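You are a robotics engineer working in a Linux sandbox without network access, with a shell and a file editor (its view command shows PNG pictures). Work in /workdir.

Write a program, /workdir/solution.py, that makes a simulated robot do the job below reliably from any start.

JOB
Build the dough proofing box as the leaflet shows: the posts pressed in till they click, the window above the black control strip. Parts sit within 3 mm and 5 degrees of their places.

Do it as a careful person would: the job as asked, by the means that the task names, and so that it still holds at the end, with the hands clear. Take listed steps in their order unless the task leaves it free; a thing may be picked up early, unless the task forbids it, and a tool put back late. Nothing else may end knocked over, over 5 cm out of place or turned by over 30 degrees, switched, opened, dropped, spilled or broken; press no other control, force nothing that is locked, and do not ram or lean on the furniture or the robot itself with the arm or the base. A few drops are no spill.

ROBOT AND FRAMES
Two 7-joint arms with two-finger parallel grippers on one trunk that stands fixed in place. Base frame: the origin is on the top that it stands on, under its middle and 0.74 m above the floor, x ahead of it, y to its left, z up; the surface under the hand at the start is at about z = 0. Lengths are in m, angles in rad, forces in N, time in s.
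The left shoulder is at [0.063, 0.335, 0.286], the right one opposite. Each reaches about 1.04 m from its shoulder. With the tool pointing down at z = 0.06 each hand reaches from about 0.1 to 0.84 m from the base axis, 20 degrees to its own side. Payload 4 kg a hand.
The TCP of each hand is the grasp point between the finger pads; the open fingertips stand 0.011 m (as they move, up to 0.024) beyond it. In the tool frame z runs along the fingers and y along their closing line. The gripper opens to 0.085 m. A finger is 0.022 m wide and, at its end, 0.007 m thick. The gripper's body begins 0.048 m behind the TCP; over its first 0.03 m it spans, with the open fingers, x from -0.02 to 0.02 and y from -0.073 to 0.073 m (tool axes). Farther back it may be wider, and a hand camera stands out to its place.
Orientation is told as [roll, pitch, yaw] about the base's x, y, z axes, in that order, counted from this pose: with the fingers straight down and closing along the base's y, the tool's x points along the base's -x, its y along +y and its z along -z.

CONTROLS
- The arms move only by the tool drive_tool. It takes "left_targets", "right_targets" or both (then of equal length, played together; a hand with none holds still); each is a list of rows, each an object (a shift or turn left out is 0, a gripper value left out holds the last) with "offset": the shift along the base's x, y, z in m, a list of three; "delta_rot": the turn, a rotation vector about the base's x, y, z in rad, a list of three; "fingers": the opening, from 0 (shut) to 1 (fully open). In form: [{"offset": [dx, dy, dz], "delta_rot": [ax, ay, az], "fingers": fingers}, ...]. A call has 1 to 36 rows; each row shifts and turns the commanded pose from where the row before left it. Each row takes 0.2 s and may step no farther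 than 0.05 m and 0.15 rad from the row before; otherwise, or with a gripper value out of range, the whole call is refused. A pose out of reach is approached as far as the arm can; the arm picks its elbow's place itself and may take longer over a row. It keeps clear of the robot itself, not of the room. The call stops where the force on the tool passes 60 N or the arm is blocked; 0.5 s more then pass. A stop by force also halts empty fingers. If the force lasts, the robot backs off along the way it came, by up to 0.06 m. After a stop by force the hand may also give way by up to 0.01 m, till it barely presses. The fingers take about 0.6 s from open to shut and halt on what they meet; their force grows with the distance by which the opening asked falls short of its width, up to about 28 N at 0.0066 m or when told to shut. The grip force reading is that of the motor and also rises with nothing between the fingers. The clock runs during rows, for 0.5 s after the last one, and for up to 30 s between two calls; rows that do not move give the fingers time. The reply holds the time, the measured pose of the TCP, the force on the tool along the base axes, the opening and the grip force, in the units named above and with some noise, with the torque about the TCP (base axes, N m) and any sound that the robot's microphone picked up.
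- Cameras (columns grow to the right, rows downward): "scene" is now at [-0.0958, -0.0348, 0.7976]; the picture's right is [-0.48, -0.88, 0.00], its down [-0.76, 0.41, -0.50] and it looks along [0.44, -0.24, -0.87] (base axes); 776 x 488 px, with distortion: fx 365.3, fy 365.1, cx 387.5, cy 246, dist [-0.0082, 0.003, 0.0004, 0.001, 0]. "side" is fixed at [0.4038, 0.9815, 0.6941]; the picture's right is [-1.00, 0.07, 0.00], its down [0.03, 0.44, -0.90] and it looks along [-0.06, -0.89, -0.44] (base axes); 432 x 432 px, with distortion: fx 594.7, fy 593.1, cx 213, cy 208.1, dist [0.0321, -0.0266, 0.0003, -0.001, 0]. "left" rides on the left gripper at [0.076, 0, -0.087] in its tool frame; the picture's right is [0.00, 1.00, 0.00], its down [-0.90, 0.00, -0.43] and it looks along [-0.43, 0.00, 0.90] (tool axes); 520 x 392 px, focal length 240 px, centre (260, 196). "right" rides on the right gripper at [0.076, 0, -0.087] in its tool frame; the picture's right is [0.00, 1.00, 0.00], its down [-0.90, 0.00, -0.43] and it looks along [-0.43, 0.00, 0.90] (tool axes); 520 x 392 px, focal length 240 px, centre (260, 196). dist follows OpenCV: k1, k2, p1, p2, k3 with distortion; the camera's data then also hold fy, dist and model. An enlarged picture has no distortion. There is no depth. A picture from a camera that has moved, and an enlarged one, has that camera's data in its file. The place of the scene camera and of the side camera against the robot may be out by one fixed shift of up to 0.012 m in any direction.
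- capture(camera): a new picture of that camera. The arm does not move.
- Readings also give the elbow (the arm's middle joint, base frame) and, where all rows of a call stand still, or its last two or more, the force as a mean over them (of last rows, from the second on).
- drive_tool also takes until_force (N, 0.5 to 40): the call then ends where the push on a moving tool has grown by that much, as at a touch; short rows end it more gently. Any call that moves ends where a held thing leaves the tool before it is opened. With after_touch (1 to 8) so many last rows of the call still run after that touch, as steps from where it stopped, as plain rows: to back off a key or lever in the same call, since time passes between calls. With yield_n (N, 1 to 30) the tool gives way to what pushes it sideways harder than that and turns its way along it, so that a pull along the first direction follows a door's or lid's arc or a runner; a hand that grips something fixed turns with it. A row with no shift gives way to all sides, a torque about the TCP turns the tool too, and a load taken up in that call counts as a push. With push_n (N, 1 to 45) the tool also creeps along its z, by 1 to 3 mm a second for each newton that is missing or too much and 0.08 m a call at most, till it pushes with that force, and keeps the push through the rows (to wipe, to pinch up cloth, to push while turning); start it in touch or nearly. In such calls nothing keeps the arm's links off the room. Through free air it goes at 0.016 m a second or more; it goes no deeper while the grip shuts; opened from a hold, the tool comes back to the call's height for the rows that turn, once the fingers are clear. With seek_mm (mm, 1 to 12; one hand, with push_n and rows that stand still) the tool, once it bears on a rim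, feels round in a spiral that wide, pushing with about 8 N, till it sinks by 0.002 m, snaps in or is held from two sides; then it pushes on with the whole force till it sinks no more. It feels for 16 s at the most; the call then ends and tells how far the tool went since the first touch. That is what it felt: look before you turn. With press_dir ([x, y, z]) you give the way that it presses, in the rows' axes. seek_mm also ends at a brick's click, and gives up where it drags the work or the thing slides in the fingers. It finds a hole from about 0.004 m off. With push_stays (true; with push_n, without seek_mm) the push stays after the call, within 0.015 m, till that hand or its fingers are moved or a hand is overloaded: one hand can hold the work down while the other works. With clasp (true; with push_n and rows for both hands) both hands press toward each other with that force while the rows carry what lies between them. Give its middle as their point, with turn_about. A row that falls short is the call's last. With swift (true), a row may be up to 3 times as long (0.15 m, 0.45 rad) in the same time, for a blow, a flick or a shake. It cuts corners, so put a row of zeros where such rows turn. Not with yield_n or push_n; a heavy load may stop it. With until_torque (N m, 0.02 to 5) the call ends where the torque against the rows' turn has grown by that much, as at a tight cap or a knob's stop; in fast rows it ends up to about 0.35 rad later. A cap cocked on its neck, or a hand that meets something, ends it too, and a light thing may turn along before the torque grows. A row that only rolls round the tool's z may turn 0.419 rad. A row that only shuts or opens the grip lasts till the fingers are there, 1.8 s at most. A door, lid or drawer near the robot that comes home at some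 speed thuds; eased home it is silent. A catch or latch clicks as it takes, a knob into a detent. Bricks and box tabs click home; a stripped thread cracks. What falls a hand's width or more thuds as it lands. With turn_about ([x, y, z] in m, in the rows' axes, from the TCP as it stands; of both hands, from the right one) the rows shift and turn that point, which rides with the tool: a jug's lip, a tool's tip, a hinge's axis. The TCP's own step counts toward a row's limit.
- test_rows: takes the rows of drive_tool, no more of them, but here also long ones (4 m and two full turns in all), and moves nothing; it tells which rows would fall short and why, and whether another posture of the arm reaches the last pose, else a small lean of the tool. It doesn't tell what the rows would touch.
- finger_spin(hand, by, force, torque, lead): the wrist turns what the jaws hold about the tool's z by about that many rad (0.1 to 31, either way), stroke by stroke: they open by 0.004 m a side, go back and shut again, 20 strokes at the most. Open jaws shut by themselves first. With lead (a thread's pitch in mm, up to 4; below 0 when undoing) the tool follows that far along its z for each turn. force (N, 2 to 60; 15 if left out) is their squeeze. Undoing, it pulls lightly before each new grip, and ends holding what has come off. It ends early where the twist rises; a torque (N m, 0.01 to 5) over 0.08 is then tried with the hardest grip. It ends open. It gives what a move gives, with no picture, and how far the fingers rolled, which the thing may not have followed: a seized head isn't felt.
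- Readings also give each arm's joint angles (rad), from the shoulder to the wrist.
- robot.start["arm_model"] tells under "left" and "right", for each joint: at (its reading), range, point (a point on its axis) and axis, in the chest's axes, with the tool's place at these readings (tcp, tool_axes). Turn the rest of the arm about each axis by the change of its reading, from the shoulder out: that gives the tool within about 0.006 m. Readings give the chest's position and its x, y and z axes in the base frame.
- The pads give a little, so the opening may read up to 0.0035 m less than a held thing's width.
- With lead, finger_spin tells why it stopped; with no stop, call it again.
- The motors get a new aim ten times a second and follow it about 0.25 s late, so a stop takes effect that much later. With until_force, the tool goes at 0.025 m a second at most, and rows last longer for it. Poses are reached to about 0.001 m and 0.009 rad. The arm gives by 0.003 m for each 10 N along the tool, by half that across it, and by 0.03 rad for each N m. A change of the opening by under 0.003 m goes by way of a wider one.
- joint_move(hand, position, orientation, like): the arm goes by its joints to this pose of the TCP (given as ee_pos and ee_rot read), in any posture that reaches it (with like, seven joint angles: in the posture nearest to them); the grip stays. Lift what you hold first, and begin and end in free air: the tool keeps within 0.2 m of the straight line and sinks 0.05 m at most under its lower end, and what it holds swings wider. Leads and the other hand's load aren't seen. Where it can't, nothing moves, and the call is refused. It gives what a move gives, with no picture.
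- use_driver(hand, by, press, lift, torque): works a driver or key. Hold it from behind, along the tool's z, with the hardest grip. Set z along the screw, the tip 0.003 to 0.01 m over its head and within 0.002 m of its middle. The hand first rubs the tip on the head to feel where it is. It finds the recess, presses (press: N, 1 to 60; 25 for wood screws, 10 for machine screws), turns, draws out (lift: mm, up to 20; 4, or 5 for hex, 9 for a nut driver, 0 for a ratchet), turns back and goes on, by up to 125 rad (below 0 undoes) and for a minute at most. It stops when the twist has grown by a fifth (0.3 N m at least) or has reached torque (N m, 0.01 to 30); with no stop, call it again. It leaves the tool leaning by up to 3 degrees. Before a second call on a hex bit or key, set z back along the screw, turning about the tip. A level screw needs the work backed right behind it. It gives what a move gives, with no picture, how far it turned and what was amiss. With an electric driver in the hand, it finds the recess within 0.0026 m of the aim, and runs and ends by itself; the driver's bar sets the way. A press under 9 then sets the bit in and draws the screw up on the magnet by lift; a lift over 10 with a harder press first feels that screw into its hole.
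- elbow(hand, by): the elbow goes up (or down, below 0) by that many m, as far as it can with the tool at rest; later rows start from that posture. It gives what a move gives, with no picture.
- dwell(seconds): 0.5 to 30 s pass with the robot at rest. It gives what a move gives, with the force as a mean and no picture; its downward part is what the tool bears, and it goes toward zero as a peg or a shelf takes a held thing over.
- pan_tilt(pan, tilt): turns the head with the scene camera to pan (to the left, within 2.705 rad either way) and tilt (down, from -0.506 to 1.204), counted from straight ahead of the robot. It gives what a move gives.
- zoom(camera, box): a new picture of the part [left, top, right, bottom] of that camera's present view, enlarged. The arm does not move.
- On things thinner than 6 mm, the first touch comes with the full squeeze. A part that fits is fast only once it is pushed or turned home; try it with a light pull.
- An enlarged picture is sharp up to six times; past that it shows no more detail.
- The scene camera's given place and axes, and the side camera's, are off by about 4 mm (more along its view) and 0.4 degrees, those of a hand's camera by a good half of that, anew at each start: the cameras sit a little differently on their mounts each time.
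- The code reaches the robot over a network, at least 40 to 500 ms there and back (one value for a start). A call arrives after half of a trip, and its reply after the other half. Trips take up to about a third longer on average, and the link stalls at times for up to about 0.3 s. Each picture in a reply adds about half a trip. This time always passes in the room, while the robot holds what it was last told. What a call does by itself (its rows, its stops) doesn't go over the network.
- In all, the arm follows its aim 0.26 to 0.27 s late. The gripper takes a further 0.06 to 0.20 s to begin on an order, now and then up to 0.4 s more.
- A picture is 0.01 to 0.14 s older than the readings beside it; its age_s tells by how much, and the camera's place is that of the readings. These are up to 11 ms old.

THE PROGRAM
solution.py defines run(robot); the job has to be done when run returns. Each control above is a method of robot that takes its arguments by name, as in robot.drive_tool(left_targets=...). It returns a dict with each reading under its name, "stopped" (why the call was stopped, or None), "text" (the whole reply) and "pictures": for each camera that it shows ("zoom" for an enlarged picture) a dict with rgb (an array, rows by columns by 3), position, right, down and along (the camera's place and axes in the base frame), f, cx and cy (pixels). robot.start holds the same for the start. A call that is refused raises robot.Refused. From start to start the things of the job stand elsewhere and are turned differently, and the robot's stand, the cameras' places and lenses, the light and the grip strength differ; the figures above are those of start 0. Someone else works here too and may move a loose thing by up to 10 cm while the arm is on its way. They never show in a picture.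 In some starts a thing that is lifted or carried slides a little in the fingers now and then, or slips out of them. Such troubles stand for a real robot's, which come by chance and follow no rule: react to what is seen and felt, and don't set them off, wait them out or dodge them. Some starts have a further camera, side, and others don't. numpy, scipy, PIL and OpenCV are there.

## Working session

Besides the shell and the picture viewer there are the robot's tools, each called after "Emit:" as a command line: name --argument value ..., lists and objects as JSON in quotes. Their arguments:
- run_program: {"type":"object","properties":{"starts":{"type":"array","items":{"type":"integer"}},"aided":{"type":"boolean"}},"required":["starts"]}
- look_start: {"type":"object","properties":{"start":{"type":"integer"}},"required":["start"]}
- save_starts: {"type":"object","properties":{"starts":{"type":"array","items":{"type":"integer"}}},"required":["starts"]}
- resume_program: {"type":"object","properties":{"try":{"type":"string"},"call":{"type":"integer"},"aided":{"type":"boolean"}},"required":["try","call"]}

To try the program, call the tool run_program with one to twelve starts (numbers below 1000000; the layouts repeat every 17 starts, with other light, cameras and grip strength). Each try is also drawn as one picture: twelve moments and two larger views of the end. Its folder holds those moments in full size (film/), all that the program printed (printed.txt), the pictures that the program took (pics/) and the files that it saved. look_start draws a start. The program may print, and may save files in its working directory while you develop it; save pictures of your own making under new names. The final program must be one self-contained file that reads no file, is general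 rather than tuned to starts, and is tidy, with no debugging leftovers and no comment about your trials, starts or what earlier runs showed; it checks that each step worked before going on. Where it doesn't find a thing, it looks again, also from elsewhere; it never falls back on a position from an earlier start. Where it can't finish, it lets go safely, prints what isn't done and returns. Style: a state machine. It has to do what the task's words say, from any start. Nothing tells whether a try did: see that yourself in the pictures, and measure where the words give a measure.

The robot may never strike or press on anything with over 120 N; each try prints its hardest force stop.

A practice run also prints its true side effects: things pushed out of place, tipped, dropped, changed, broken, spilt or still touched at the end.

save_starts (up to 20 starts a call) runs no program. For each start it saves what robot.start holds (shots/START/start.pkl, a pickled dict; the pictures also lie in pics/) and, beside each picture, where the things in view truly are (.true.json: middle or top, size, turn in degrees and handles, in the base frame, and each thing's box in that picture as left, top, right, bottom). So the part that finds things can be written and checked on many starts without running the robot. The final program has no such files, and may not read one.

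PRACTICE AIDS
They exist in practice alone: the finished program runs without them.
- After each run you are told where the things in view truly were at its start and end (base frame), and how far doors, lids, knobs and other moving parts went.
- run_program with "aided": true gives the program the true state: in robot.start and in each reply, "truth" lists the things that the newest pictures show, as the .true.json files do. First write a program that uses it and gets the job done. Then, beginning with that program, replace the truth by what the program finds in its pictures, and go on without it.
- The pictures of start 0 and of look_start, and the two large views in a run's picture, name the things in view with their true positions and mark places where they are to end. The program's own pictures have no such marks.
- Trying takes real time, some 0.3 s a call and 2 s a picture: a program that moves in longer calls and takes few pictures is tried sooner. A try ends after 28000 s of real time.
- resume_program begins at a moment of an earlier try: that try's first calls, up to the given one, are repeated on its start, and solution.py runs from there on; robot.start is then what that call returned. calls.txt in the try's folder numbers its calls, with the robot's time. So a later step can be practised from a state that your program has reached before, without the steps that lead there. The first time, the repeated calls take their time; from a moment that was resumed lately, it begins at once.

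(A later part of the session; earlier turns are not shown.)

```bash
cd /workdir; cat src/3_things.py src/1_geometry.py
```

```text
# ---------------------------------------------------------------- the things, and how they look

BASE_SIZE = (0.2242, 0.1742, 0.039)
BASE_TOP = 0.034
SOCKET_X, SOCKET_Y, SOCKET_HALF, SOCKET_FLOOR = 0.095, 0.070, 0.0103, 0.014
STRIP_HALF, STRIP_Y = 0.0745, -0.0795
POST_SIZE, POST_CORE, POST_FOOT = (0.0197, 0.0197, 0.135), 0.0043, 0.02
POST_TOP = SOCKET_FLOOR + POST_SIZE[2]
PANEL_HEIGHT, PANEL_THICKNESS, LONG_PANEL, SHORT_PANEL = 0.1145, 0.004, 0.179, 0.129
PAN_SIZE, PAN_ROUNDING = (0.095, 0.056, 0.016), 0.009
RACK_SIZE = (0.152, 0.106, 0.030)
SLATS, SLAT_HALF, SLAT_FOOT = (-0.047, -0.0157, 0.0157, 0.047), 0.006, 0.021
LID_SIZE = (0.223, 0.173, 0.038)
LID_PLUG, LID_TOP = 0.008, 0.0108
POST_STAND_SIZE = (0.21, 0.0593, 0.026)
PANEL_STAND_SIZE = (0.14, 0.164, 0.03)
SLOT_FLOOR, RIB_SIZE = 0.008, (0.104, 0.018, 0.03)
POST_SLOTS = (-0.0825, -0.0275, 0.0275, 0.0825)
PANEL_SLOTS = (-0.063, -0.021, 0.021, 0.063)
LEAFLET_WIDTH, LEAFLET_LENGTH, LEAFLET_SLOPE = 0.42, 0.3, 1.085
TABLE_DEPTH, TABLE_TOP = 0.8, Box(frame(z=-0.5), np.array([3, 3, 0.5]))
SIDES = np.array([(1, 0, 0), (-1, 0, 0), (0, 1, 0), (0, -1, 0)])


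def table_cues(margin):
    """The table's right, back and front edges, counted from its back right corner."""
    right = grid(np.linspace(-0.76, -0.04, 20), 0, 0)
    back = grid(0, np.linspace(0.04, 1.3, 25), 0)
    front = back - [TABLE_DEPTH, 0, 0]
    return [Cue(WARM, 0.2, points + np.multiply(inward, margin), points - np.multiply(inward, margin))
            for points, inward in ((right, (0, 1, 0)), (back, (-1, 0, 0)), (front, (1, 0, 0)))]


def leaflet_board(pose):
    """The frame of a leaflet's sloping board: x across it, y up it."""
    return pose @ rigid((0, 0, 0), (LEAFLET_SLOPE, 0, 0))


def leaflet_cues(margin):
    board = leaflet_board(np.eye(4))

    def foot(offset):
        return apply(board, grid(spread(0.19, 12), -offset, 0))

    def sides(offset, low, high):
        return apply(board, grid(both(LEAFLET_WIDTH / 2 + offset), np.linspace(low, high, 6), 0))

    def head(offset):
        return apply(board, grid(spread(0.19, 8), LEAFLET_LENGTH + offset, 0))

    return [Cue(COOL, 0.35, foot(-margin), foot(margin)),
            Cue(BLUE, 0.4, sides(-margin, 0.015, 0.13), sides(margin, 0.015, 0.13)),
            Cue(BLUE, 0.15, np.concatenate([sides(-margin, 0.15, 0.28), head(-margin)]),
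                np.concatenate([sides(margin, 0.15, 0.28), head(margin)]))]


def base_cues(margin):
    sockets = grid(both(SOCKET_X), both(SOCKET_Y), BASE_TOP)
    beside = np.concatenate([sockets * [1, 0.6, 1], sockets * [0.65, 1, 1]])
    return [Cue(COOL, 0.35, *outline(BASE_SIZE[0] / 2, BASE_SIZE[1] / 2, (0, BASE_TOP), margin)),
            Cue(LIGHT, 0.35, beside, np.tile(sockets, (2, 1)))]


def corner_cues(margin):
    """The four posts on the base, and the rack between them."""
    posts = grid(both(SOCKET_X), both(SOCKET_Y), np.linspace(0.06, POST_TOP, 5))
    slats = grid(spread(0.05, 5), SLATS[1:3], BASE_TOP + RACK_SIZE[2])
    return [Cue(GREEN, 0.15, posts, stacked(posts, grid(spread(0.025, 3), spread(0.025, 3), 0))),
            Cue(GREEN, 0.15, posts, np.tile(slats, (2, 1)))]


def strip_cues(margin):
    strip = grid(spread(0.06, 9), (STRIP_Y - BASE_SIZE[1] / 2) / 2, BASE_TOP)
    return [Cue(LIGHT, 1.0, strip * [1, -1, 1], strip)]


def lid_cues(margin):
    around = grid(both(0.035), both(0.035), LID_TOP)
    knob = grid(both(0.005), both(0.005), LID_SIZE[2] - 0.004)
    return [Cue(COOL, 0.35, *outline(LID_SIZE[0] / 2, LID_SIZE[1] / 2, LID_TOP, margin)),
            Cue(GREEN, 0.25, knob, around)]


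def pan_cues(margin):
    inner, outer = outline(PAN_SIZE[0] / 2, PAN_SIZE[1] / 2, (0.004, PAN_SIZE[2]), margin)
    return [Cue(COOL, 0.35, inner[side], outer[side]) for side in (slice(0, 14, 2), slice(1, 14, 2), slice(14, 24))]


def rack_cues(margin):
    along, top = spread(0.05, 5), RACK_SIZE[2]
    slats = grid(along, SLATS, top)
    ends = grid(both(1), SLATS, 1)
    half = RACK_SIZE[0] / 2
    return [Cue(LIGHT, 0.35, slats, slats + [0, 0.0157, 0]), Cue(LIGHT, 0.35, slats, slats - [0, 0.0157, 0]),
            Cue(LIGHT, 0.35, ends * [half - margin, 1, top], stacked(ends * [half + margin, 1, top], grid(0, 0, (0, -top)))),
            Cue(YELLOW, 0.06, slats, slats * [1, 0, 0] + np.sign(slats) * [0, 0.09, 0])]


def post_stand_cues(slots):
    """The stand with posts in these slots."""
    def model(margin):
        posts = grid(slots, 0, np.linspace(0.04, 0.135, 6))
        half = np.array(POST_STAND_SIZE) / 2
        return [Cue(GREEN, 0.35, posts, stacked(posts, [(0.0275, 0, 0), (-0.0275, 0, 0), (0, 0.03, 0), (0, -0.03, 0)])),
                Cue(LIGHT, 0.25, *outline(half[0], half[1], POST_STAND_SIZE[2], margin))]
    return model


def panel_stand_cues(panels):
    """The stand with white panels, given as (slot, length), in it."""
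    def model(margin):
        top = SLOT_FLOOR + PANEL_HEIGHT
        cues = [Cue(LIGHT, 0.15, *outline(PANEL_STAND_SIZE[0] / 2, PANEL_STAND_SIZE[1] / 2, SLOT_FLOOR, margin))]
        for slot, length in panels:
            rim = grid(spread(length / 2 - margin, 8), slot, top)
            face = grid(both(length / 2 - margin), slot, np.linspace(0.07, top - 0.005, 3))
            cues.append(Cue(BLUE, 0.15, np.concatenate([rim, rim, face]),
                            np.concatenate([rim + [0, 0.013, 0], rim - [0, 0.013, 0],
                                            face + np.sign(face) * [2 * margin, 0, 0]])))
        return cues
    return model


def upper(outward):
    return outward[2] > 0


def top_edges(size, tint, trim=0.004, radius=0.0):
    """The upper edges that outline a block of this size."""
    high = np.array(size) * [0.5, 0.5, 1]
    return lambda eye: silhouette(high * [-1, -1, 0], high, eye, tint, trim, radius, keep=upper)


def base_edges(eye):
    """The base's upper outline, the black strip's inner edge and the near rims of the sockets."""
    high = np.array([BASE_SIZE[0] / 2, BASE_SIZE[1] / 2, BASE_TOP])
    edges = silhouette(high * [-1, -1, 0], high, eye, BLUE, 0.006, 0.003, keep=lambda out: out[2] > 0 and out[1] >= 0)
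    edges.append(edge((-0.07, STRIP_Y, BASE_TOP), (0.07, STRIP_Y, BASE_TOP), (0, -1, 0), LIGHT))
    for socket in grid(both(SOCKET_X), both(SOCKET_Y), BASE_TOP):
        for side in SIDES:
            if (eye - socket) @ side > SOCKET_HALF:
                middle, along = socket + SOCKET_HALF * side, 0.008 * np.cross(side, (0, 0, 1))
                edges.append(edge(middle - along, middle + along, -side, LIGHT, spacing=0.003))
    return edges


def rack_edges(eye):
    half, top = RACK_SIZE[0] / 2, RACK_SIZE[2]
    return [line for y in SLATS
            for line in silhouette((-half, y - SLAT_HALF, SLAT_FOOT), (half, y + SLAT_HALF, top), eye,
                                   (0.7, 0.5, -1.2), spacing=0.0027, keep=lambda out: out[2] > 0 or out[1] == 0)]


def post_edges(eye, buried=0.0):
    """A post's sides, the corner blocks and the core at its top, and its foot unless that is buried."""
    half, top, tint = POST_SIZE[0] / 2, POST_SIZE[2], (-1, 0, 0)
    edges = silhouette((-half, -half, buried), (half, half, top), eye, tint, spacing=0.004, keep=lambda out: out[2] == 0)
    for side in SIDES:
        along, up = np.cross(side, (0, 0, 1)), np.array([0, 0, top])
        spans = [(half * side + up, *span) for span in ((-0.009, -0.0055), (0.0055, 0.009)) if eye @ side < half]
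        spans += [(POST_CORE * side + up, -0.003, 0.003)] * bool(eye @ side < -0.02)
        spans += [(0.0094 * side, -0.008, 0.008)] * bool(eye @ side > 0.02 and not buried)
        edges += [edge(middle + first * along, middle + last * along, side, tint, spacing=0.001) for middle, first, last in spans]
    return edges


def pan_edges(eye):
    """The pan's rounded rim: its outer edge, or its inner one where the eye sees the wall from outside."""
    straight = np.array([*(np.array(PAN_SIZE[:2]) / 2 - PAN_ROUNDING), 0])
    edges = []
    for angle in np.radians(np.arange(0, 360, 30)):
        side, along = np.round(frame(yaw=angle)[:3, :2].T, 6)
        middle = straight * np.sign(side) + PAN_ROUNDING * side + [0, 0, PAN_SIZE[2] - 0.0003]
        inner = (eye - middle) @ side > 0
        middle -= (0.0016 if inner else 0.0008) * side
        reach = along * (0.002 if along[:2].all() else np.abs(along) @ straight)
        edges.append(edge(middle - reach, middle + reach, side, (0, -inner.astype(int), 0), spacing=0.003))
    return edges


def lid_edges(eye):
    high = np.array([LID_SIZE[0] / 2, LID_SIZE[1] / 2, LID_TOP])
    return silhouette((-high[0], -high[1], LID_PLUG), high, eye, BLUE, 0.004)


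def panel_edges(length):
    """A panel's outline and the two ends of its top."""
    high = np.array([length / 2, PANEL_THICKNESS / 2, PANEL_HEIGHT])
    ends = [edge(high * [side, -0.3, 1], high * [side, 0.3, 1], (side, 0, 0), spacing=0.0001) for side in both(1)]
    return lambda eye: ends + silhouette(high * [-1, -1, 0], high, eye, (0, 0, 0), trim=0.005, spacing=0.003)


def loose_post_edges(eye):
    """A post seen from any side: its outline, and its grooves, which end above its foot."""
    half, top = POST_SIZE[0] / 2, POST_SIZE[2]
    edges = silhouette((-half, -half, 0), (half, half, top), eye, (0, 0, 0), spacing=0.002)
    for side in SIDES[SIDES @ unit(eye - [0, 0, top / 2]) > 0.4]:
        across, foot = 0.003 * np.cross(side, (0, 0, 1)), half * side + [0, 0, POST_FOOT]
        edges.append(edge(foot - across, foot + across, (0, 0, 1), spacing=0.001))
        edges += [edge(foot + rim, foot + rim + [0, 0, top - POST_FOOT], unit(rim), spacing=0.004) for rim in both(across)]
    return edges


def rectangle(half):
    """The sides of the rectangle between the two half sizes that aren't zero."""
    wires = np.unique(wire_frame(Box(np.eye(4), np.array(half))), axis=0)
    return wires[lengths(wires) > 0]


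def groove_contrast(views, pose):
    """How plainly the views show grooves near the top of a post in this pose."""
    patch = grid(spread(0.006, 7), POST_SIZE[1] / 2, POST_SIZE[2] - np.linspace(0.004, POST_FOOT - 0.005, 5))
    contrasts = []
    for view in views:
        image = view.layer(LIGHT, 0)
        for face in pose @ frame(yaw=POST.turns):
            points = apply(face, patch)
            if unit(view.eye - points.mean(0)) @ face[:3, 1] > 0.3:
                contrasts.append(np.ptp(sample(image, view.project(points)).reshape(7, 5).mean(1)))
    return np.median([contrast for contrast in contrasts if np.isfinite(contrast)] or [0])


def plate_shape(size, height):
    wires = rectangle((size[0] / 2, size[1] / 2, 0)) + [0, 0, height]
    return Shape(wires, grid(both(size[0] / 4), both(size[1] / 4), height), COOL, 0.3)


def panel_shape(length):
    wires = rectangle((length / 2, 0, PANEL_HEIGHT / 2)) + [0, 0, PANEL_HEIGHT / 2]
    return Shape(wires, grid(spread(0.35 * length, 3), 0, (0.02, 0.057, 0.095)), COOL, 0.3)


POST_SHAPE = Shape(wire_frame(block(np.eye(4), POST_SIZE)), grid(0, 0, np.linspace(0.01, 0.125, 6)), GREEN, 0.65)
RACK_SHAPE = Shape(np.concatenate([rectangle((RACK_SIZE[0] / 2, SLAT_HALF, 0)) + [0, y, RACK_SIZE[2]] for y in SLATS]),
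                   grid(both(0.04), SLATS, RACK_SIZE[2]), LIGHT, 0.5)


@dataclass(frozen=True, eq=False)
class Kind:
    """How a kind of part looks, and how it is gripped and seated. Heights are those of the part's foot."""
    size: tuple
    edges: object
    shape: Shape
    grip_height: float          # of the TCP above the foot
    width: float                # opening that holds it
    gape: float                 # opening that passes over it
    headings: int               # evenly spaced turns of the hand that can grip it
    symmetry: int               # evenly spaced turns at which it fits its seat
    offsets: tuple              # where along it the fingers may grip
    look_height: float          # how far above the grip the hand stands to see it whole
    entry: float                # height over the table at which it starts to enter its seat
    slack: float                # how far above its seat a touch may stop it once it has entered
    push: float                 # the force that takes it over the lead-in of its seat

    @property
    def turns(self):
        return np.arange(self.symmetry) * 2 * np.pi / self.symmetry

    @property
    def centre(self):
        return frame(z=self.size[2] / 2)

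    @property
    def upended(self):
        return self.centre @ frame(pitch=np.pi) @ inverse(self.centre)

    @property
    def flips(self):
        """The ways up in which it is the same."""
        return np.array([np.eye(4), self.upended] if self in PANELS else [np.eye(4)])

    @property
    def rise(self):
        """How far above a grip the hand has to be able to stand."""
        return max(self.entry + 0.03, self.look_height) + 0.01

    @property
    def slender(self):
        """Whether it may fall over, and may be passed from hand to hand."""
        return self is POST or self in PANELS

    def laid_flat(self, pose):
        """The nearest pose in which it lies on the table with its thinnest way up."""
        middle = pose @ self.centre
        axis = np.argmax((np.abs(middle[2, :3]) + 1) * np.isclose(self.size, min(self.size)))
        up = middle[:3, axis] * np.copysign(1, middle[2, axis])
        turn = unit(np.cross(up, (0, 0, 1))) * np.arccos(min(up[2], 1))
        return rigid((*middle[:2, 3], min(self.size) / 2), turn) @ frame(*-middle[:3, 3]) @ pose


PAN = Kind(PAN_SIZE, pan_edges, plate_shape(PAN_SIZE, PAN_SIZE[2]),
           0.022, 0.056, 0.078, 2, 2, (0, -0.02, 0.02), 0.12, 0.039, 0.012, 4)
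RACK = Kind(RACK_SIZE, rack_edges, RACK_SHAPE, 0.039, 0.0435, 0.050, 2, 2, (0, -0.02, 0.02), 0.15, 0.039, 0.008, 4)
POST = Kind(POST_SIZE, post_edges, POST_SHAPE, 0.125, 0.02, 0.04, 4, 4, (0,), 0.12, BASE_TOP, 0.013, 9)
LONG, SHORT = (Kind((length, PANEL_THICKNESS, PANEL_HEIGHT), panel_edges(length), panel_shape(length),
                    0.106, PANEL_THICKNESS, 0.032, 2, 2, (0, -0.015, 0.015), 0.13, POST_TOP, 0.02, 6)
               for length in (LONG_PANEL, SHORT_PANEL))
LID = Kind(LID_SIZE, lid_edges, plate_shape(LID_SIZE, LID_TOP), 0.040, 0.029, 0.064, 12, 2, (0,), 0.2, POST_TOP, 0.004, 5)
PANELS = (LONG, SHORT)
LID_SEAT = POST_TOP - LID_PLUG


@dataclass(eq=False)
class Part:
    """A part lies at `offset` in the frame of its `holder`: itself, a stand, the base or a hand."""
    name: str
    kind: Kind
    seats: list
    holder: str
    offset: np.ndarray
    grip: np.ndarray = None     # the pose in its frame at which a hand took it
    astray: bool = False        # it has lain, or lies, otherwise than it was set out


def solid(kind, pose):
    """The boxes that closely enclose a part."""
    sizes = [(*LID_SIZE[:2], LID_TOP), (LID.width, LID.width, LID_SIZE[2])] if kind is LID else [kind.size]
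    return [block(pose, size) for size in sizes]


def parts_in_order():
    """The parts in the order of the leaflet's steps, each with the seats that suit it in the base's frame."""
    def loose(name, kind, height):
        return Part(name, kind, [frame(z=height)], name, np.eye(4))

    def panel(name, kind, slot, *seats):
        return Part(name, kind, [frame(x, y, BASE_TOP, yaw) for x, y, yaw in seats],
                    "panel stand", frame(0, PANEL_SLOTS[slot], SLOT_FLOOR))

    sockets = list(frame(*grid(both(SOCKET_X), both(SOCKET_Y), SOCKET_FLOOR).T))
    sides = [(x, 0, np.pi / 2) for x in both(SOCKET_X)]
    return [loose("pan", PAN, BASE_TOP), loose("rack", RACK, BASE_TOP),
            *[Part(f"post {number}", POST, sockets, "post stand", frame(x, 0, SLOT_FLOOR))
              for number, x in enumerate(POST_SLOTS[::-1], 1)],
            panel("back panel", LONG, 3, (0, SOCKET_Y, 0)),
            panel("side panel 1", SHORT, 2, *sides), panel("side panel 2", SHORT, 1, *sides),
            panel("window", LONG, 0, (0, -SOCKET_Y, 0)),
            loose("lid", LID, LID_SEAT)]

"""Builds the dough proofing box in the leaflet's order.

Pan, rack, four posts, back panel, two side panels, window, lid. A state machine
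(class Builder) takes each part through find, grip, carry, align, seat, release
and check. Poses are 4x4 matrices. A part's frame has its origin under its middle
and x along its long side; a hand's frame has x toward its camera and z up its wrist.
"""
import contextlib
import itertools
from collections import namedtuple
from dataclasses import dataclass

import cv2
import numpy as np
from scipy.optimize import least_squares
from scipy.spatial.transform import Rotation

# ---------------------------------------------------------------- geometry


def wrap(angle, period=2 * np.pi):
    return (angle + period / 2) % period - period / 2


def unit(vectors):
    return vectors / np.maximum(np.linalg.norm(vectors, axis=-1, keepdims=True), 1e-12)


def frame(x=0.0, y=0.0, z=0.0, yaw=0.0, pitch=0.0, roll=0.0):
    """The pose, or array of poses, with this place and heading, then tilted by the rotation vector (roll, pitch, 0)."""
    x, y, z, yaw, pitch, roll = np.broadcast_arrays(x, y, z, yaw, pitch, roll)
    half = np.hypot(pitch, roll) / 2
    a, b, w = roll * np.sinc(half / np.pi) / 2, pitch * np.sinc(half / np.pi) / 2, np.cos(half)
    first, second = np.array([1 - 2 * b * b, 2 * a * b, 2 * w * b]), np.array([2 * a * b, 1 - 2 * a * a, -2 * w * a])
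    cos, sin, zero = np.cos(yaw), np.sin(yaw), np.zeros(x.shape)
    rows = [[*(cos * first - sin * second), x], [*(sin * first + cos * second), y],
            [-2 * w * b, 2 * w * a, 2 * w * w - 1, z], [zero, zero, zero, zero + 1]]
    return np.moveaxis(np.array(rows, float), (0, 1), (-2, -1))


def station(pose):
    """The inverse of frame: x, y, z, yaw, pitch and roll of a pose or of an array of poses."""
    scale = 1 / np.maximum(np.sinc(tilt(pose) / np.pi), 1e-9)
    yaw = np.arctan2(pose[..., 1, 0] - pose[..., 0, 1], pose[..., 0, 0] + pose[..., 1, 1])
    return np.stack([*np.moveaxis(pose[..., :3, 3], -1, 0), yaw, -pose[..., 2, 0] * scale, pose[..., 2, 1] * scale], -1)


def posed(stations):
    return frame(*np.moveaxis(stations, -1, 0))


def tilt(pose):
    """The angle between a pose's z axis and the vertical."""
    return np.arccos(np.clip(pose[..., 2, 2], -1, 1))


def rigid(shift, turn=(0, 0, 0)):
    """The pose with this shift and rotation vector."""
    pose = np.eye(4)
    pose[:3, :3] = cv2.Rodrigues(np.array(turn, float))[0]
    pose[:3, 3] = shift
    return pose


def inverse(pose):
    return np.linalg.inv(pose)


def apply(pose, points):
    """The points as moved by a pose; by an array of poses, one set of points for each."""
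    shift = pose[:3, 3] if pose.ndim == 2 else pose[..., None, :3, 3]
    return np.asarray(points) @ pose[..., :3, :3].swapaxes(-1, -2) + shift


def raised(pose, height):
    return frame(z=height) @ pose


def gap(pose, other):
    """The distance between two poses and the angle between them."""
    turn = Rotation.from_matrix(pose[:3, :3] @ other[:3, :3].T).magnitude()
    return np.linalg.norm(pose[:3, 3] - other[:3, 3]), turn


def grid(*axes):
    """Every combination of the values given for each column."""
    columns = np.meshgrid(*[np.atleast_1d(axis) for axis in axes], indexing="ij")
    return np.stack(columns, -1).reshape(-1, len(axes)).astype(float)


def spread(half, count):
    return np.linspace(-half, half, count)


def both(value):
    return [-value, value]


Box = namedtuple("Box", "pose half rounding", defaults=[0.0])


def block(pose, size, pad=0.0):
    """The box of this size that stands on the pose's origin."""
    return Box(pose @ frame(z=size[2] / 2), np.array(size) / 2 + pad)


def padded(box, pad):
    return Box(box.pose, box.half + pad, box.rounding + pad)


def shell(box, spacing):
    """Points over the faces of a box."""
    points = grid(*[spread(half, 2 + int(2 * half / spacing)) for half in box.half])
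    points = points[(np.abs(points) > box.half - 1e-9).any(1)]
    core = np.clip(points, box.rounding - box.half, box.half - box.rounding)
    return apply(box.pose, core + box.rounding * unit(points - core))


def rod(start, end, radius):
    """The rounded box around the line from start to end."""
    z = unit(end - start)
    x = unit(np.cross(z, np.eye(3)[np.argmin(np.abs(z))]))
    pose = np.eye(4)
    pose[:3] = np.column_stack([x, np.cross(z, x), z, (start + end) / 2])
    return Box(pose, np.array([radius, radius, np.linalg.norm(end - start) / 2 + radius]), radius)


def wire_frame(box):
    """A box's twelve edges, each as a pair of points."""
    corners = apply(box.pose, grid(both(1), both(1), both(1)) * box.half)
    return corners[[(corner, corner + bit) for corner in range(8) for bit in (1, 2, 4) if not corner & bit]]


def lengths(lines):
    return np.linalg.norm(lines[..., 1, :] - lines[..., 0, :], axis=-1)


def beads(boxes, spacing):
    """Balls of no radius over the faces of the boxes."""
    return np.pad(np.concatenate([shell(box, spacing) for box in boxes] or [np.zeros((0, 3))]), ((0, 0), (0, 1)))


def distance(box, points):
    """How far the points are outside a box; negative inside it."""
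    excess = np.abs(apply(inverse(box.pose), points)) - box.half + box.rounding
    return np.linalg.norm(np.maximum(excess, 0), axis=-1) + np.minimum(excess.max(-1), 0) - box.rounding


def room_left(boxes, balls, poses):
    """How near the balls (x, y, z, radius) come to the boxes when they ride on each of the poses."""
    centres = apply(poses, balls[:, :3])
    return np.min([(distance(box, centres) - balls[:, 3]).min(-1) for box in boxes], 0)


def ball_gap(balls, others, poses):
    """How near the other balls, riding on each of the poses, come to the first ones."""
    apart = np.linalg.norm(apply(poses, others[:, :3])[..., None, :] - balls[:, :3], axis=-1)
    return (apart - others[:, 3:] - balls[:, 3]).min((-2, -1))


def first_hit(start, rays, boxes):
    """After how many of its lengths each ray from the start enters one of the boxes."""
    nearest = np.full(rays.shape[:-1], np.inf)
    for box in boxes:
        origin = apply(inverse(box.pose), start)
        inward = 1 / (rays @ box.pose[:3, :3] + 1e-12)
        middle, half = -origin * inward, box.half * np.abs(inward)
        enter, leave = (middle - half).max(-1), (middle + half).min(-1)
        nearest = np.where((enter < leave) & (leave > 0), np.minimum(nearest, enter), nearest)
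    return nearest


def distinct(items, merit, places, apart, most):
    """The best items, leaving out those whose place is near that of a better one."""
    left, kept = np.argsort(-merit), []
    while len(left) and len(kept) < most:
        kept.append(left[0])
        left = left[np.linalg.norm(places[left] - places[left[0]], axis=1) > apart]
    return items[kept]
```

```bash
cd /workdir; cat src/4_arm.py; cat tmp/ed.py tmp/st.py tmp/sm.sh tmp/lg.sh tmp/inj.py
```

```text
# ---------------------------------------------------------------- the robot's shape

TOOL_TO_HAND = np.diag([1.0, -1.0, -1.0])
FULL_OPENING = 0.085
CAMERA = np.array([0.0757, 0, 0.087])
MAST = [Box(frame(0.02, 0, 0.05), np.array([0.07, 0.045, 0.06])),
        Box(frame(-0.06, 0, 0.45, 0, -0.15), np.array([0.05, 0.035, 0.4]))]


def hand_boxes(pose, opening):
    """The gripper's fingers, links and palm, and its camera last."""
    boxes = []
    for side in both(1):
        pad = side * (opening / 2 + 0.005)
        boxes.append(Box(pose @ frame(0, pad, 0.002), np.array([0.012, 0.006, 0.026])))
        boxes.append(Box(pose @ frame(0, pad + side * 0.008, 0.03), np.array([0.021, 0.012, 0.022])))
        boxes.append(Box(pose @ frame(0, side * (opening / 4 + 0.036), 0.055), np.array([0.021, 0.022, 0.028])))
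    boxes.append(Box(pose @ frame(0, 0, 0.1), np.array([0.033, 0.045, 0.042])))
    boxes.append(Box(pose @ frame(0.07, 0, 0.12), np.array([0.04, 0.045, 0.05])))
    return boxes


class Chain:
    """An arm's kinematics, for many sets of joint angles at once."""

    def __init__(self, model, chest):
        self.rest = np.array(model["at"])
        self.range = np.array(model["range"])
        self.axes = unit(np.array(model["axis"]) @ chest[:3, :3].T)
        self.points = apply(chest, model["point"])
        self.hand = np.eye(4)
        self.hand[:3, :3] = Rotation.from_matrix(np.array(model["tool_axes"]).T).as_matrix() @ TOOL_TO_HAND
        self.hand[:3, 3] = model["tcp"]
        self.hand = chest @ self.hand
        self.cross = np.cross(np.eye(3), self.axes[:, None])

    def forward(self, angles):
        """The hand's poses, and a point and the axis of each joint."""
        pose = np.tile(np.eye(4), (len(angles), 1, 1))
        points, axes = [], []
        for change, point, axis, cross in zip((angles - self.rest).T[:, :, None, None], self.points, self.axes, self.cross):
            points.append(pose[:, :3, :3] @ point + pose[:, :3, 3])
            axes.append(pose[:, :3, :3] @ axis)
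            joint = np.tile(np.eye(4), (len(angles), 1, 1))
            joint[:, :3, :3] += np.sin(change) * cross + (1 - np.cos(change)) * (cross @ cross)
            joint[:, :3, 3] = point - joint[:, :3, :3] @ point
            pose = pose @ joint
        return pose @ self.hand, np.stack(points, 1), np.stack(axes, 1)

    def follow(self, angles, paths, swivel=True):
        """Follows paths of stations with the least joint motion, as the arm's own control does.

        Gives the joint angles and the joints' points along each path, and its worst miss.
        """
        targets = posed(paths)
        angles = np.broadcast_to(angles, (len(paths), 7))
        hand, points, axes = self.forward(angles)
        trail, worst = [], np.zeros(len(paths))

        def error(target):
            turn = np.cross(hand[:, :3, :3], target[:, :3, :3], axis=1).sum(2) / 2
            return np.concatenate([target[:, :3, 3] - hand[:, :3, 3], turn], 1)

        for target in np.moveaxis(targets, 1, 0):
            for _ in range(2):
                jacobian = np.concatenate([np.cross(axes, hand[:, None, :3, 3] - points), axes], 2)
                jacobian[:, 2] *= swivel
                normal = jacobian.transpose(0, 2, 1) @ jacobian + 1e-4 * np.eye(6)
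                change = (jacobian @ np.linalg.solve(normal, error(target)[..., None]))[..., 0]
                angles = np.clip(angles + np.clip(change, -0.5, 0.5), *self.range.T)
                hand, points, axes = self.forward(angles)
            worst = np.maximum(worst, np.linalg.norm(error(target) * [1, 1, 1, 0.2, 0.2, 0.2], axis=1))
            trail.append((angles, points))
        return *(np.stack(values, 1) for values in zip(*trail)), worst

    def upright(self, stations):
        """The joint angles that reach each station with the elbow straight up and the wrist least twisted."""
        azimuth = np.arctan2(*(stations[:, :2] - self.points[0, :2]).T[::-1])
        angles = np.tile([0, 0.3, 0, 1.7, 0, np.pi - 2, 0], (len(stations), 1))
        angles[:, 0] = azimuth * np.sign(self.axes[0, 2])
        start, end = station(self.forward(angles)[0]), stations.copy()
        end[:, 3] = start[:, 3] + wrap(end[:, 3] - start[:, 3])
        return self.follow(angles, between(start, end, 12), swivel=False)[0][:, -1]

    def strain(self, angles):
        """A cost that grows as joints near their limits, or the wrist straightens, along each path."""
        low = (angles - np.maximum(self.range[:, 0], [-9, -9, -9, -9, -9, 0.15, -9])) / [0.5, 0.3, 0.5, 0.55, 0.5, 0.3, 0.5]
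        high = (self.range[:, 1] - angles) / [0.5, 0.3, 0.5, 0.17, 0.5, 0.3, 0.5]
        room = np.minimum(low, high).min(1)
        return np.where(room.min(1) < 0.15, np.inf, 5 * (np.maximum(1 - room, 0) ** 2).sum(1))

    def boxes(self, angles):
        """The column, upper arm, forearm and wrist."""
        hand, points, _ = (value[0] for value in self.forward(np.array([angles])))
        ends = [points[0] * [1, 1, 0], points[1], points[3], points[5], apply(hand, [0, 0, 0.17])]
        return [rod(start, end, 0.05) for start, end in zip(ends, ends[1:])]


# Balls (x, y, z, radius) that enclose a hand, in its frame: behind the fingers, and roughly as a whole.
PALM_BALLS = np.array([(0, 0, 0.072, 0.024), (0, 0, 0.1, 0.045), (0.085, 0, 0.1, 0.03), (0, 0, 0.165, 0.047),
                       (0.05, -0.022, 0.155, 0.028), (0.05, 0.022, 0.155, 0.028), (0, 0, 0.24, 0.048)])
HAND_BALLS = np.concatenate([grid(0, both(0.035), -0.003, 0.018), grid(0, both(0.047), 0.05, 0.028), PALM_BALLS[1:]])


def finger_length(opening):
    """How far the fingertips stand beyond the TCP."""
    return 0.024 - 0.013 * (opening / FULL_OPENING) ** 2


def hand_balls(opening):
    """Balls that closely enclose a hand whose fingers stand this far apart."""
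    pad, tip = opening / 2, -finger_length(opening)
    return np.concatenate([grid(spread(0.0075, 3), both(pad + 0.0037), (tip + 0.0037, tip + 0.011), 0.0037),
                           grid(both(0.005), both(pad + 0.007), (tip + 0.02, tip + 0.032), 0.007),
                           grid(both(0.008), both(pad + 0.013), tip + 0.05, 0.013),
                           grid(0, both(pad / 2 + 0.031), 0.06, 0.022), PALM_BALLS])


ROW_STEP, ROW_TURN, MOST_ROWS = 0.044, 0.14, 36
LIFTS = (0, 0.025, 0.05, 0.09, 0.13, 0.17, 0.22)


class Trouble(Exception):
    """A step can't be carried out."""


class Dropped(Trouble):
    """The part has left the fingers."""


class Stuck(Trouble):
    """The job can't go on."""


def rows_needed(start, end):
    """How many full rows lie between two stations."""
    change = end - start
    turn = np.abs(change[..., 3]) + np.linalg.norm(change[..., 4:], axis=-1)
    return np.maximum(np.linalg.norm(change[..., :3], axis=-1) / ROW_STEP, turn / ROW_TURN)


def between(start, end, count):
    """Evenly spaced stations after each start, up to its end."""
    return start[..., None, :] + (end - start)[..., None, :] * np.linspace(0, 1, count + 1)[1:, None]


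def eased(leg, pace):
    """Stations along a leg, one a row, that speed up from its start and slow down to its end."""
    marks = np.concatenate([[0], np.cumsum(rows_needed(leg[:-1], leg[1:]))]) / pace
    count = int(np.ceil(marks[-1] + 2)) if marks[-1] > 0.6 else 1
    speed = np.minimum(np.minimum(np.arange(1, count + 1), np.arange(count, 0, -1)) / 3, 1)
    return np.column_stack([np.interp(np.cumsum(speed) / speed.sum() * marks[-1], marks, column) for column in leg.T])


class Link:
    """The robot's controls, its latest readings, and whether it has heard a part click home."""

    def __init__(self, robot):
        self.robot, self.readings, self.clicked = robot, robot.start, False

    def call(self, control, **arguments):
        try:
            reply = getattr(self.robot, control)(**arguments)
        except self.robot.Refused as refusal:
            raise Trouble(f"{control} was refused: {refusal}") from refusal
        if "left_ee_pos" in reply:
            self.readings = reply
        self.clicked |= "snap" in str(reply.get("heard"))
        return reply


class Arm:
    """One arm: its readings, the cost of its postures and its moves. A station is (x, y, z, yaw, pitch, roll)."""

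    def __init__(self, link, side):
        self.link, self.side, self.other = link, side, None
        self.outward = 1 if side == "left" else -1
        chest = np.eye(4)
        chest[:3] = np.column_stack([*link.readings["chest axes"], link.readings["chest position"]])
        self.chain = Chain(link.readings["arm_model"][side], chest)
        self.shoulder = self.chain.points[0, :2]

    def reading(self, name):
        return self.link.readings[f"{self.side}_{name}"]

    @property
    def pose(self):
        return rigid(self.reading("ee_pos"), Rotation.from_euler("xyz", self.reading("ee_rot")).as_rotvec()) @ frame(yaw=np.pi)

    @property
    def angles(self):
        return np.array(self.reading("joint angles"))

    def links(self):
        return self.chain.boxes(self.angles)

    def gripper(self):
        return hand_boxes(self.pose, self.reading("opening"))

    def body(self):
        """The arm and its hand, with the margin that the robot keeps between its arms."""
        return [padded(box, 0.017) for box in self.links() + self.gripper()[-4:]]

    def body_at(self, pose):
        """The arm and its shut hand, as they would stand at this pose."""
        return self.chain.boxes(self.chain.upright(station(pose)[None])[0]) + hand_boxes(pose, 0)[-4:]

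    def clearance(self, paths, joints, boxes, balls=HAND_BALLS):
        """How close the forearm, and the balls that ride on the hand, come to the boxes along each path."""
        elbow, wrist = joints[:, :, 3:4], joints[:, :, 5:6]
        forearm = elbow + (wrist - elbow) * np.linspace(0, 1, 4)[:, None]
        centres = np.concatenate([apply(posed(paths), balls[:, :3]), forearm], 2).reshape(len(paths), -1, 3)
        radii = np.tile(np.concatenate([balls[:, 3], [0.06, 0.05, 0.05, 0.055]]), paths.shape[1])
        return np.min([(distance(box, centres) - radii).min(1) for box in boxes], 0)

    def rate(self, stations, boxes, rise=0.0, things=()):
        """The cost of coming down on each station from that far above; infinite where the arm can't.

        Hand and forearm keep clear of the boxes, the forearm of the things too.
        """
        high = stations + [0, 0, rise, 0, 0, 0]
        paths = np.concatenate([high[:, None], between(high, stations, 4)], 1)
        angles, joints, miss = self.chain.follow(self.chain.upright(high), paths)
        room = np.minimum(self.clearance(paths, joints, boxes),
                          self.clearance(paths[:, -1:], joints[:, -1:], [TABLE_TOP, *things], HAND_BALLS[:0]))
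        cost = self.chain.strain(angles) + 6 * np.maximum(1 - room / 0.04, 0) ** 2 + 0.1 * angles[:, -1, 6] ** 2
        return np.where((miss > 0.003) | (room < 0), np.inf, cost)

    def relax(self, boxes):
        """Brings an elbow that has drifted to the side back up, if the joints' way there is clear."""
        goal = self.chain.upright(station(self.pose)[None])
        hands, joints, _ = self.chain.forward(between(self.angles, goal[0], 8))
        drifted = np.abs(self.angles - goal[0])[[2, 4]].max() > 0.45 and np.isfinite(self.chain.strain(goal[None])[0])
        if drifted and self.clearance(station(hands)[None], joints[None], boxes)[0] > 0.02:
            with contextlib.suppress(Trouble):
                self.link.call("joint_move", hand=self.side, position=self.reading("ee_pos"),
                               orientation=self.reading("ee_rot"), like=goal[0].tolist())

    def route(self, goal, fixed, loose, load, lowest):
        """Three legs to the goal: up, round the shoulder and down, clear of the fixed and over the loose boxes."""
        ends = np.array([station(self.pose), goal])
        radial = ends[:, :2] - self.shoulder
        polar = np.column_stack([np.linalg.norm(radial, axis=1), np.arctan2(radial[:, 1], radial[:, 0]), ends[:, 2:]])
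        turn = wrap(goal[3] - ends[0, 3])
        hump = np.sin(np.linspace(0, np.pi, 21))
        best = (np.inf, None)
        for bulges in ((0,), (-0.24, -0.16, -0.08, 0.08, 0.16)):
            options = grid((turn, turn - np.copysign(2 * np.pi, turn)), lowest + np.array(LIFTS), bulges)
            tops = np.tile(polar, (len(options), 1, 1))
            tops[:, :, 2] = np.maximum(tops[:, :, 2], options[:, 1:2])
            tops[:, 1, 3] = ends[0, 3] + options[:, 0]
            sweep = np.concatenate([tops[:, :1], between(tops[:, 0], tops[:, 1], 20)], 1)
            radius, azimuth = sweep[..., 0] + options[:, 2:] * hump, sweep[..., 1]
            sweep[..., :2] = self.shoulder + radius[..., None] * np.stack([np.cos(azimuth), np.sin(azimuth)], -1)
            last = sweep[:, -1].copy()
            last[:, 2] = goal[2]
            paths = np.concatenate([between(ends[0], sweep[:, 0], 4), sweep[:, 1:], between(sweep[:, -1], last, 4)], 1)
            angles, joints, miss = self.chain.follow(self.angles, paths)
            level = slice(3, 24)
            room = np.minimum(self.clearance(paths, joints, fixed),
                              self.clearance(paths[:, level], joints[:, level], fixed + loose, np.vstack([HAND_BALLS, load])))
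            penalty = 40 * np.maximum(1 - room / 0.03, 0) ** 2 + 2 * np.minimum(self.chain.strain(angles), 20)
            penalty += 8 * np.maximum(np.abs(angles[:, -1, 2]) - 0.8, 0)
            cost = np.where((miss > 0.01) | (room < -0.01), np.inf,
                            penalty + 2 * angles[:, -1, 6] ** 2 + rows_needed(paths[:, :-1], paths[:, 1:]).sum(1))
            index = np.argmin(cost)
            if cost[index] < best[0]:
                best = (cost[index], [sweep[index, :1], sweep[index, 1:], last[index, None]])
                if penalty[index] < 2:
                    break
        if best[1] is None:
            raise Trouble(f"the {self.side} arm has no clear way")
        return best[1]

    def drive(self, legs, pace=1.0, fingers=None, **options):
        """Moves along legs of stations, counted from the measured pose. Gives why it stopped, or None."""
        poses, last = [self.pose], station(self.pose)
        for leg in legs:
            leg = np.vstack([last, leg])
            leg[:, 3] = np.unwrap(leg[:, 3])
            if rows_needed(leg[:-1], leg[1:]).sum() > 0.02 or len(legs) == 1:
                poses += list(posed(eased(leg, pace)))
                last = leg[-1]
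        rows = [{"offset": (new[:3, 3] - old[:3, 3]).tolist(),
                 "delta_rot": Rotation.from_matrix(new[:3, :3] @ old[:3, :3].T).as_rotvec().tolist()}
                for old, new in zip(poses, poses[1:] + poses[-1:])]
        if fingers is not None:
            rows[0]["fingers"] = min(fingers / FULL_OPENING, 1.0)
        for first in range(0, len(rows), MOST_ROWS):
            reply = self.link.call("drive_tool", **{f"{self.side}_targets": rows[first:first + MOST_ROWS]}, **options)
            if reply["stopped"]:
                return reply["stopped"]
        return None

    def move(self, pose, **options):
        return self.drive([station(pose)], **options)

    def settle(self, pose):
        """Takes out what the play in the joints has left between the hand and this pose."""
        for _ in range(3):
            shift, turn = gap(self.pose, pose)
            if (shift < 0.0004 and turn < 0.003) or self.move(pose):
                break

    def touch(self, shift, force):
        """Moves slowly by this shift at most, till the hand meets something. Tells whether it did."""
        return bool(self.move(frame(*shift) @ self.pose, pace=0.05, until_force=force))

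    def load(self):
        """The mean force and the torque on the hand at rest."""
        self.link.call("dwell", seconds=0.5)
        return np.array([self.reading("mean force"), self.reading("torque")])

    def set_fingers(self, opening):
        self.link.call("drive_tool", **{f"{self.side}_targets": [{"fingers": min(opening / FULL_OPENING, 1.0)}]})

def ed(f,*pairs):
    p='/workdir/src/'+f; s=open(p).read()
    for a,b in zip(pairs[::2],pairs[1::2]):
        assert s.count(a)==1,(f,s.count(a),a)
        s=s.replace(a,b)
    open(p,'w').write(s)
def fn(f,name,new,cls=None):
    """replace a whole def (or add after, if new starts with +)"""
    import re
    p='/workdir/src/'+f; L=open(p).read().split('\n'); k=0
    if cls: k=[i for i,l in enumerate(L) if l.startswith('class '+cls)][0]
    i=[i for i,l in enumerate(L) if i>=k and re.match(r'\s*def '+name+r'\(',l)][0]
    ind=len(L[i])-len(L[i].lstrip()); j=i+1
    while j<len(L) and (not L[j].strip() or len(L[j])-len(L[j].lstrip())>ind): j+=1
    while not L[j-1].strip(): j-=1
    if new.startswith('+'): L[j:j]=['']*(1 if ind else 2)+new[1:].strip('\n').split('\n')
    elif not new: del L[i:j+(1 if ind else 2)]
    else: L[i:j]=new.strip('\n').split('\n')
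    open(p,'w').write('\n'.join(L))
"""load a dumped state offline"""
import sys,glob,os
os.chdir('/tmp')
exec(''.join(open(f).read() for f in sorted(glob.glob('/workdir/src/[1-9]_*.py'))+['/workdir/src/debug.py']))
print=builtins.print
def state(f):
    f=sorted(glob.glob('/workdir/runs/'+f.replace(':','*/s')+'*.pk'))[0]
    b,s=undump(open(f,'rb').read(),None); return b
#!/bin/bash
# sm.sh run-prefix: the notable lines of each try
for d in /workdir/runs/$1*; do echo "== $(basename $d)"; grep -h "Trouble\|Not done\|Traceback\|Error\|RETRY\|LOST\|LOCATE\|spot\|confirm\|plan [RDM]\|mount.*False\|RECOVER\|SEARCH\|LET_LIE\|INJECT${2:+\|$2}" $d/log.txt | sed -e 's/TRUE-EST/TE/g; s/ real=[0-9]*//; s/ t=[0-9]*//; s/ p-\?0.0)/)/g; s/  */ /g; s/\(\.[0-9]\{3\}\)[0-9]/\1/g' | cut -c1-175; done
#!/bin/bash
# usage: lg.sh run from to [extra grep -v]
sed -e 's/TRUE-EST/TE/g; s/stopped in row [0-9]* (\(left\|right\) hand): //; s/the force on the tool changed by as\( m[uch]*\)\?/TOUCH/; s/\[(.left_mean force.*//; s/ 0.0000//g; s/ real=[0-9]*//; s/ p-\?0.0)/)/g; s/ tilt0//g; s/  */ /g' /workdir/runs/$1/log.txt | awk -v a=$2 -v b=$3 '{ if (match($0,/#[0-9]+/)) n=substr($0,RSTART+1,RLENGTH-1)+0; if (n>=a && n<=b) print }' | grep -v "CHOOSE\|RELEASE\|CHECK\|GRIP\|SEAT${4:+\|$4}" | cut -c1-170

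DROPS = None
@hook(Link, "call")
def _(old, self, control, **a):
    global DROPS, RNG
    if DROPS is None:
        RNG = np.random.default_rng(int(np.asarray(self.robot.start["pictures"]["scene"]["rgb"]).sum()) % 99991 if self.robot.start.get("pictures") else 1)
        DROPS = [["post 1", "post 2", "post 3", "post 4"][RNG.integers(4)], ["back panel", "side panel 1", "side panel 2", "window"][RNG.integers(4)]]
    b = D.b
    if control == "drive_tool" and D.state == "carry" and b.part.name in DROPS and b.arm.side + "_targets" in a:
        key = b.arm.side + "_targets"; rows = a[key]
        if len(rows) > 6:
            DROPS.remove(b.part.name); k = int(RNG.integers(4, min(len(rows), 17)))
            print("INJECT", b.part.name, k, "of", len(rows))
            old(self, control, **{key: rows[:k] + [{"fingers": 0.5}, {}, {}]})
            r = old(self, control, **{key: [{"fingers": 0.0}]}); r["stopped"] = "injected"
            return r
    return old(self, control, **a)
```

```bash
cd /workdir; ls runs | tail -8; d=$(ls -d runs/030_start63); ls $d | head -20; ls $d/film; cat $d/printed.txt | tail; bash tmp/sm.sh 030_start63 "HAND_OVER\|SET_DOWN\|SQUARE\|plan" | tail -80
```

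```text
029_start60
029_start61
030_start62
030_start63
030_start64
030_start65
030_start66
030_start67
calls.txt
film
film.png
log.txt
pics
printed.txt
s047_choose.pk
s059_carry.pk
s071_choose.pk
s083_carry.pk
s095_choose.pk
s106_carry.pk
s108_lost.pk
s109_locate.pk
s140_choose.pk
s147_carry.pk
s161_choose.pk
s173_carry.pk
s186_choose.pk
s199_carry.pk
00_0s.png
01_37s.png
02_91s.png
03_128s.png
04_181s.png
05_254s.png
06_395s.png
07_553s.png
08_682s.png
09_798s.png
10_988s.png
11_1128s.png
Trouble: the post 1 has left the fingers
Trouble: the side panel 1 won't go in
Trouble: the window has left the fingers
The proofing box is built.
== 030_start63
 plan Fetch right cost 3.62 grip(0.000 0.000 0.024 y180.0 p17.2) 
 plan Fetch right cost 2.69 grip(0.000 0.000 0.040 y180.0 p8.6) 
 plan Fetch right cost 0.22 grip(0.000 0.000 0.125 y0.0) 
INJECT post 1 10 of 14
Trouble: the post 1 has left the fingers
#108 LOST post 1
#109 LOCATE post 1
 #124 spot (0.342 -0.524 0.044 y154.6 p-18.1 r90) TE(-2.0 -0.3 0.7 y8.4 tilt90)
 #140 confirm True 0.68/736 (0.343 -0.524 0.044 y-41.0 p6.1 r88) tilt 88 TE(0.8 -0.7 -0.4 y24.0 tilt90) ['0.79', '0.02']
 plan Fetch right cost 12.09 grip(0.000 0.021 0.051 y-90.0 p-61.1) 
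 plan Fetch right cost 0.24 grip(0.000 0.000 0.125 y180.0) 
 plan Fetch right cost 1.61 grip(0.000 0.000 0.126 y180.0 p8.6) 
 plan Fetch right cost 2.21 grip(0.000 0.000 0.127 y180.0 p17.2) 
 plan Fetch right cost 0.11 grip(0.000 0.000 0.106 y180.0) 
 plan Fetch right cost 0.64 grip(0.000 0.000 0.106 y180.0) 
#289 RETRY side panel 1
#306 RETRY side panel 1
#323 RETRY side panel 1
#333 RETRY side panel 1
#350 RETRY side panel 1
#366 RETRY side panel 1
Trouble: the side panel 1 won't go in
#370 RECOVER side panel 1
#372 SET_DOWN side panel 1
#373 SQUARE_UP side panel 1
 plan Fetch right cost 4.11 grip(-0.015 0.000 0.109 y180.0 p25.8) 
#413 RETRY side panel 2
 plan Fetch right cost 2.10 grip(0.000 0.000 0.108 y180.0 p17.2) 
INJECT window 12 of 29
Trouble: the window has left the fingers
#447 LOST window
#448 LOCATE window
 #464 spot (0.296 -0.302 0.029 y-113.8 p25.2 r-93) TE(-1.2 0.1 0.2 y-17.2 tilt96)
 #480 confirm True 0.69/683 (0.296 -0.302 0.029 y-114.4 p24.4 r-93) tilt 96 TE(-0.9 -0.2 0.1 y-16.6 tilt96) 
 plan Fetch left cost 15.22 grip(0.083 0.000 0.027 y0.0 p72.8) 
 plan Meeting right cost 3.71 grip(0.000 0.000 0.106 y180.0) giver_pose(0.606 0.062 0.309 y70.4 p19.7 r-62) 
#490 HAND_OVER window
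 plan Fetch right cost 0.10 grip(0.000 0.000 0.040 y120.0) 
```

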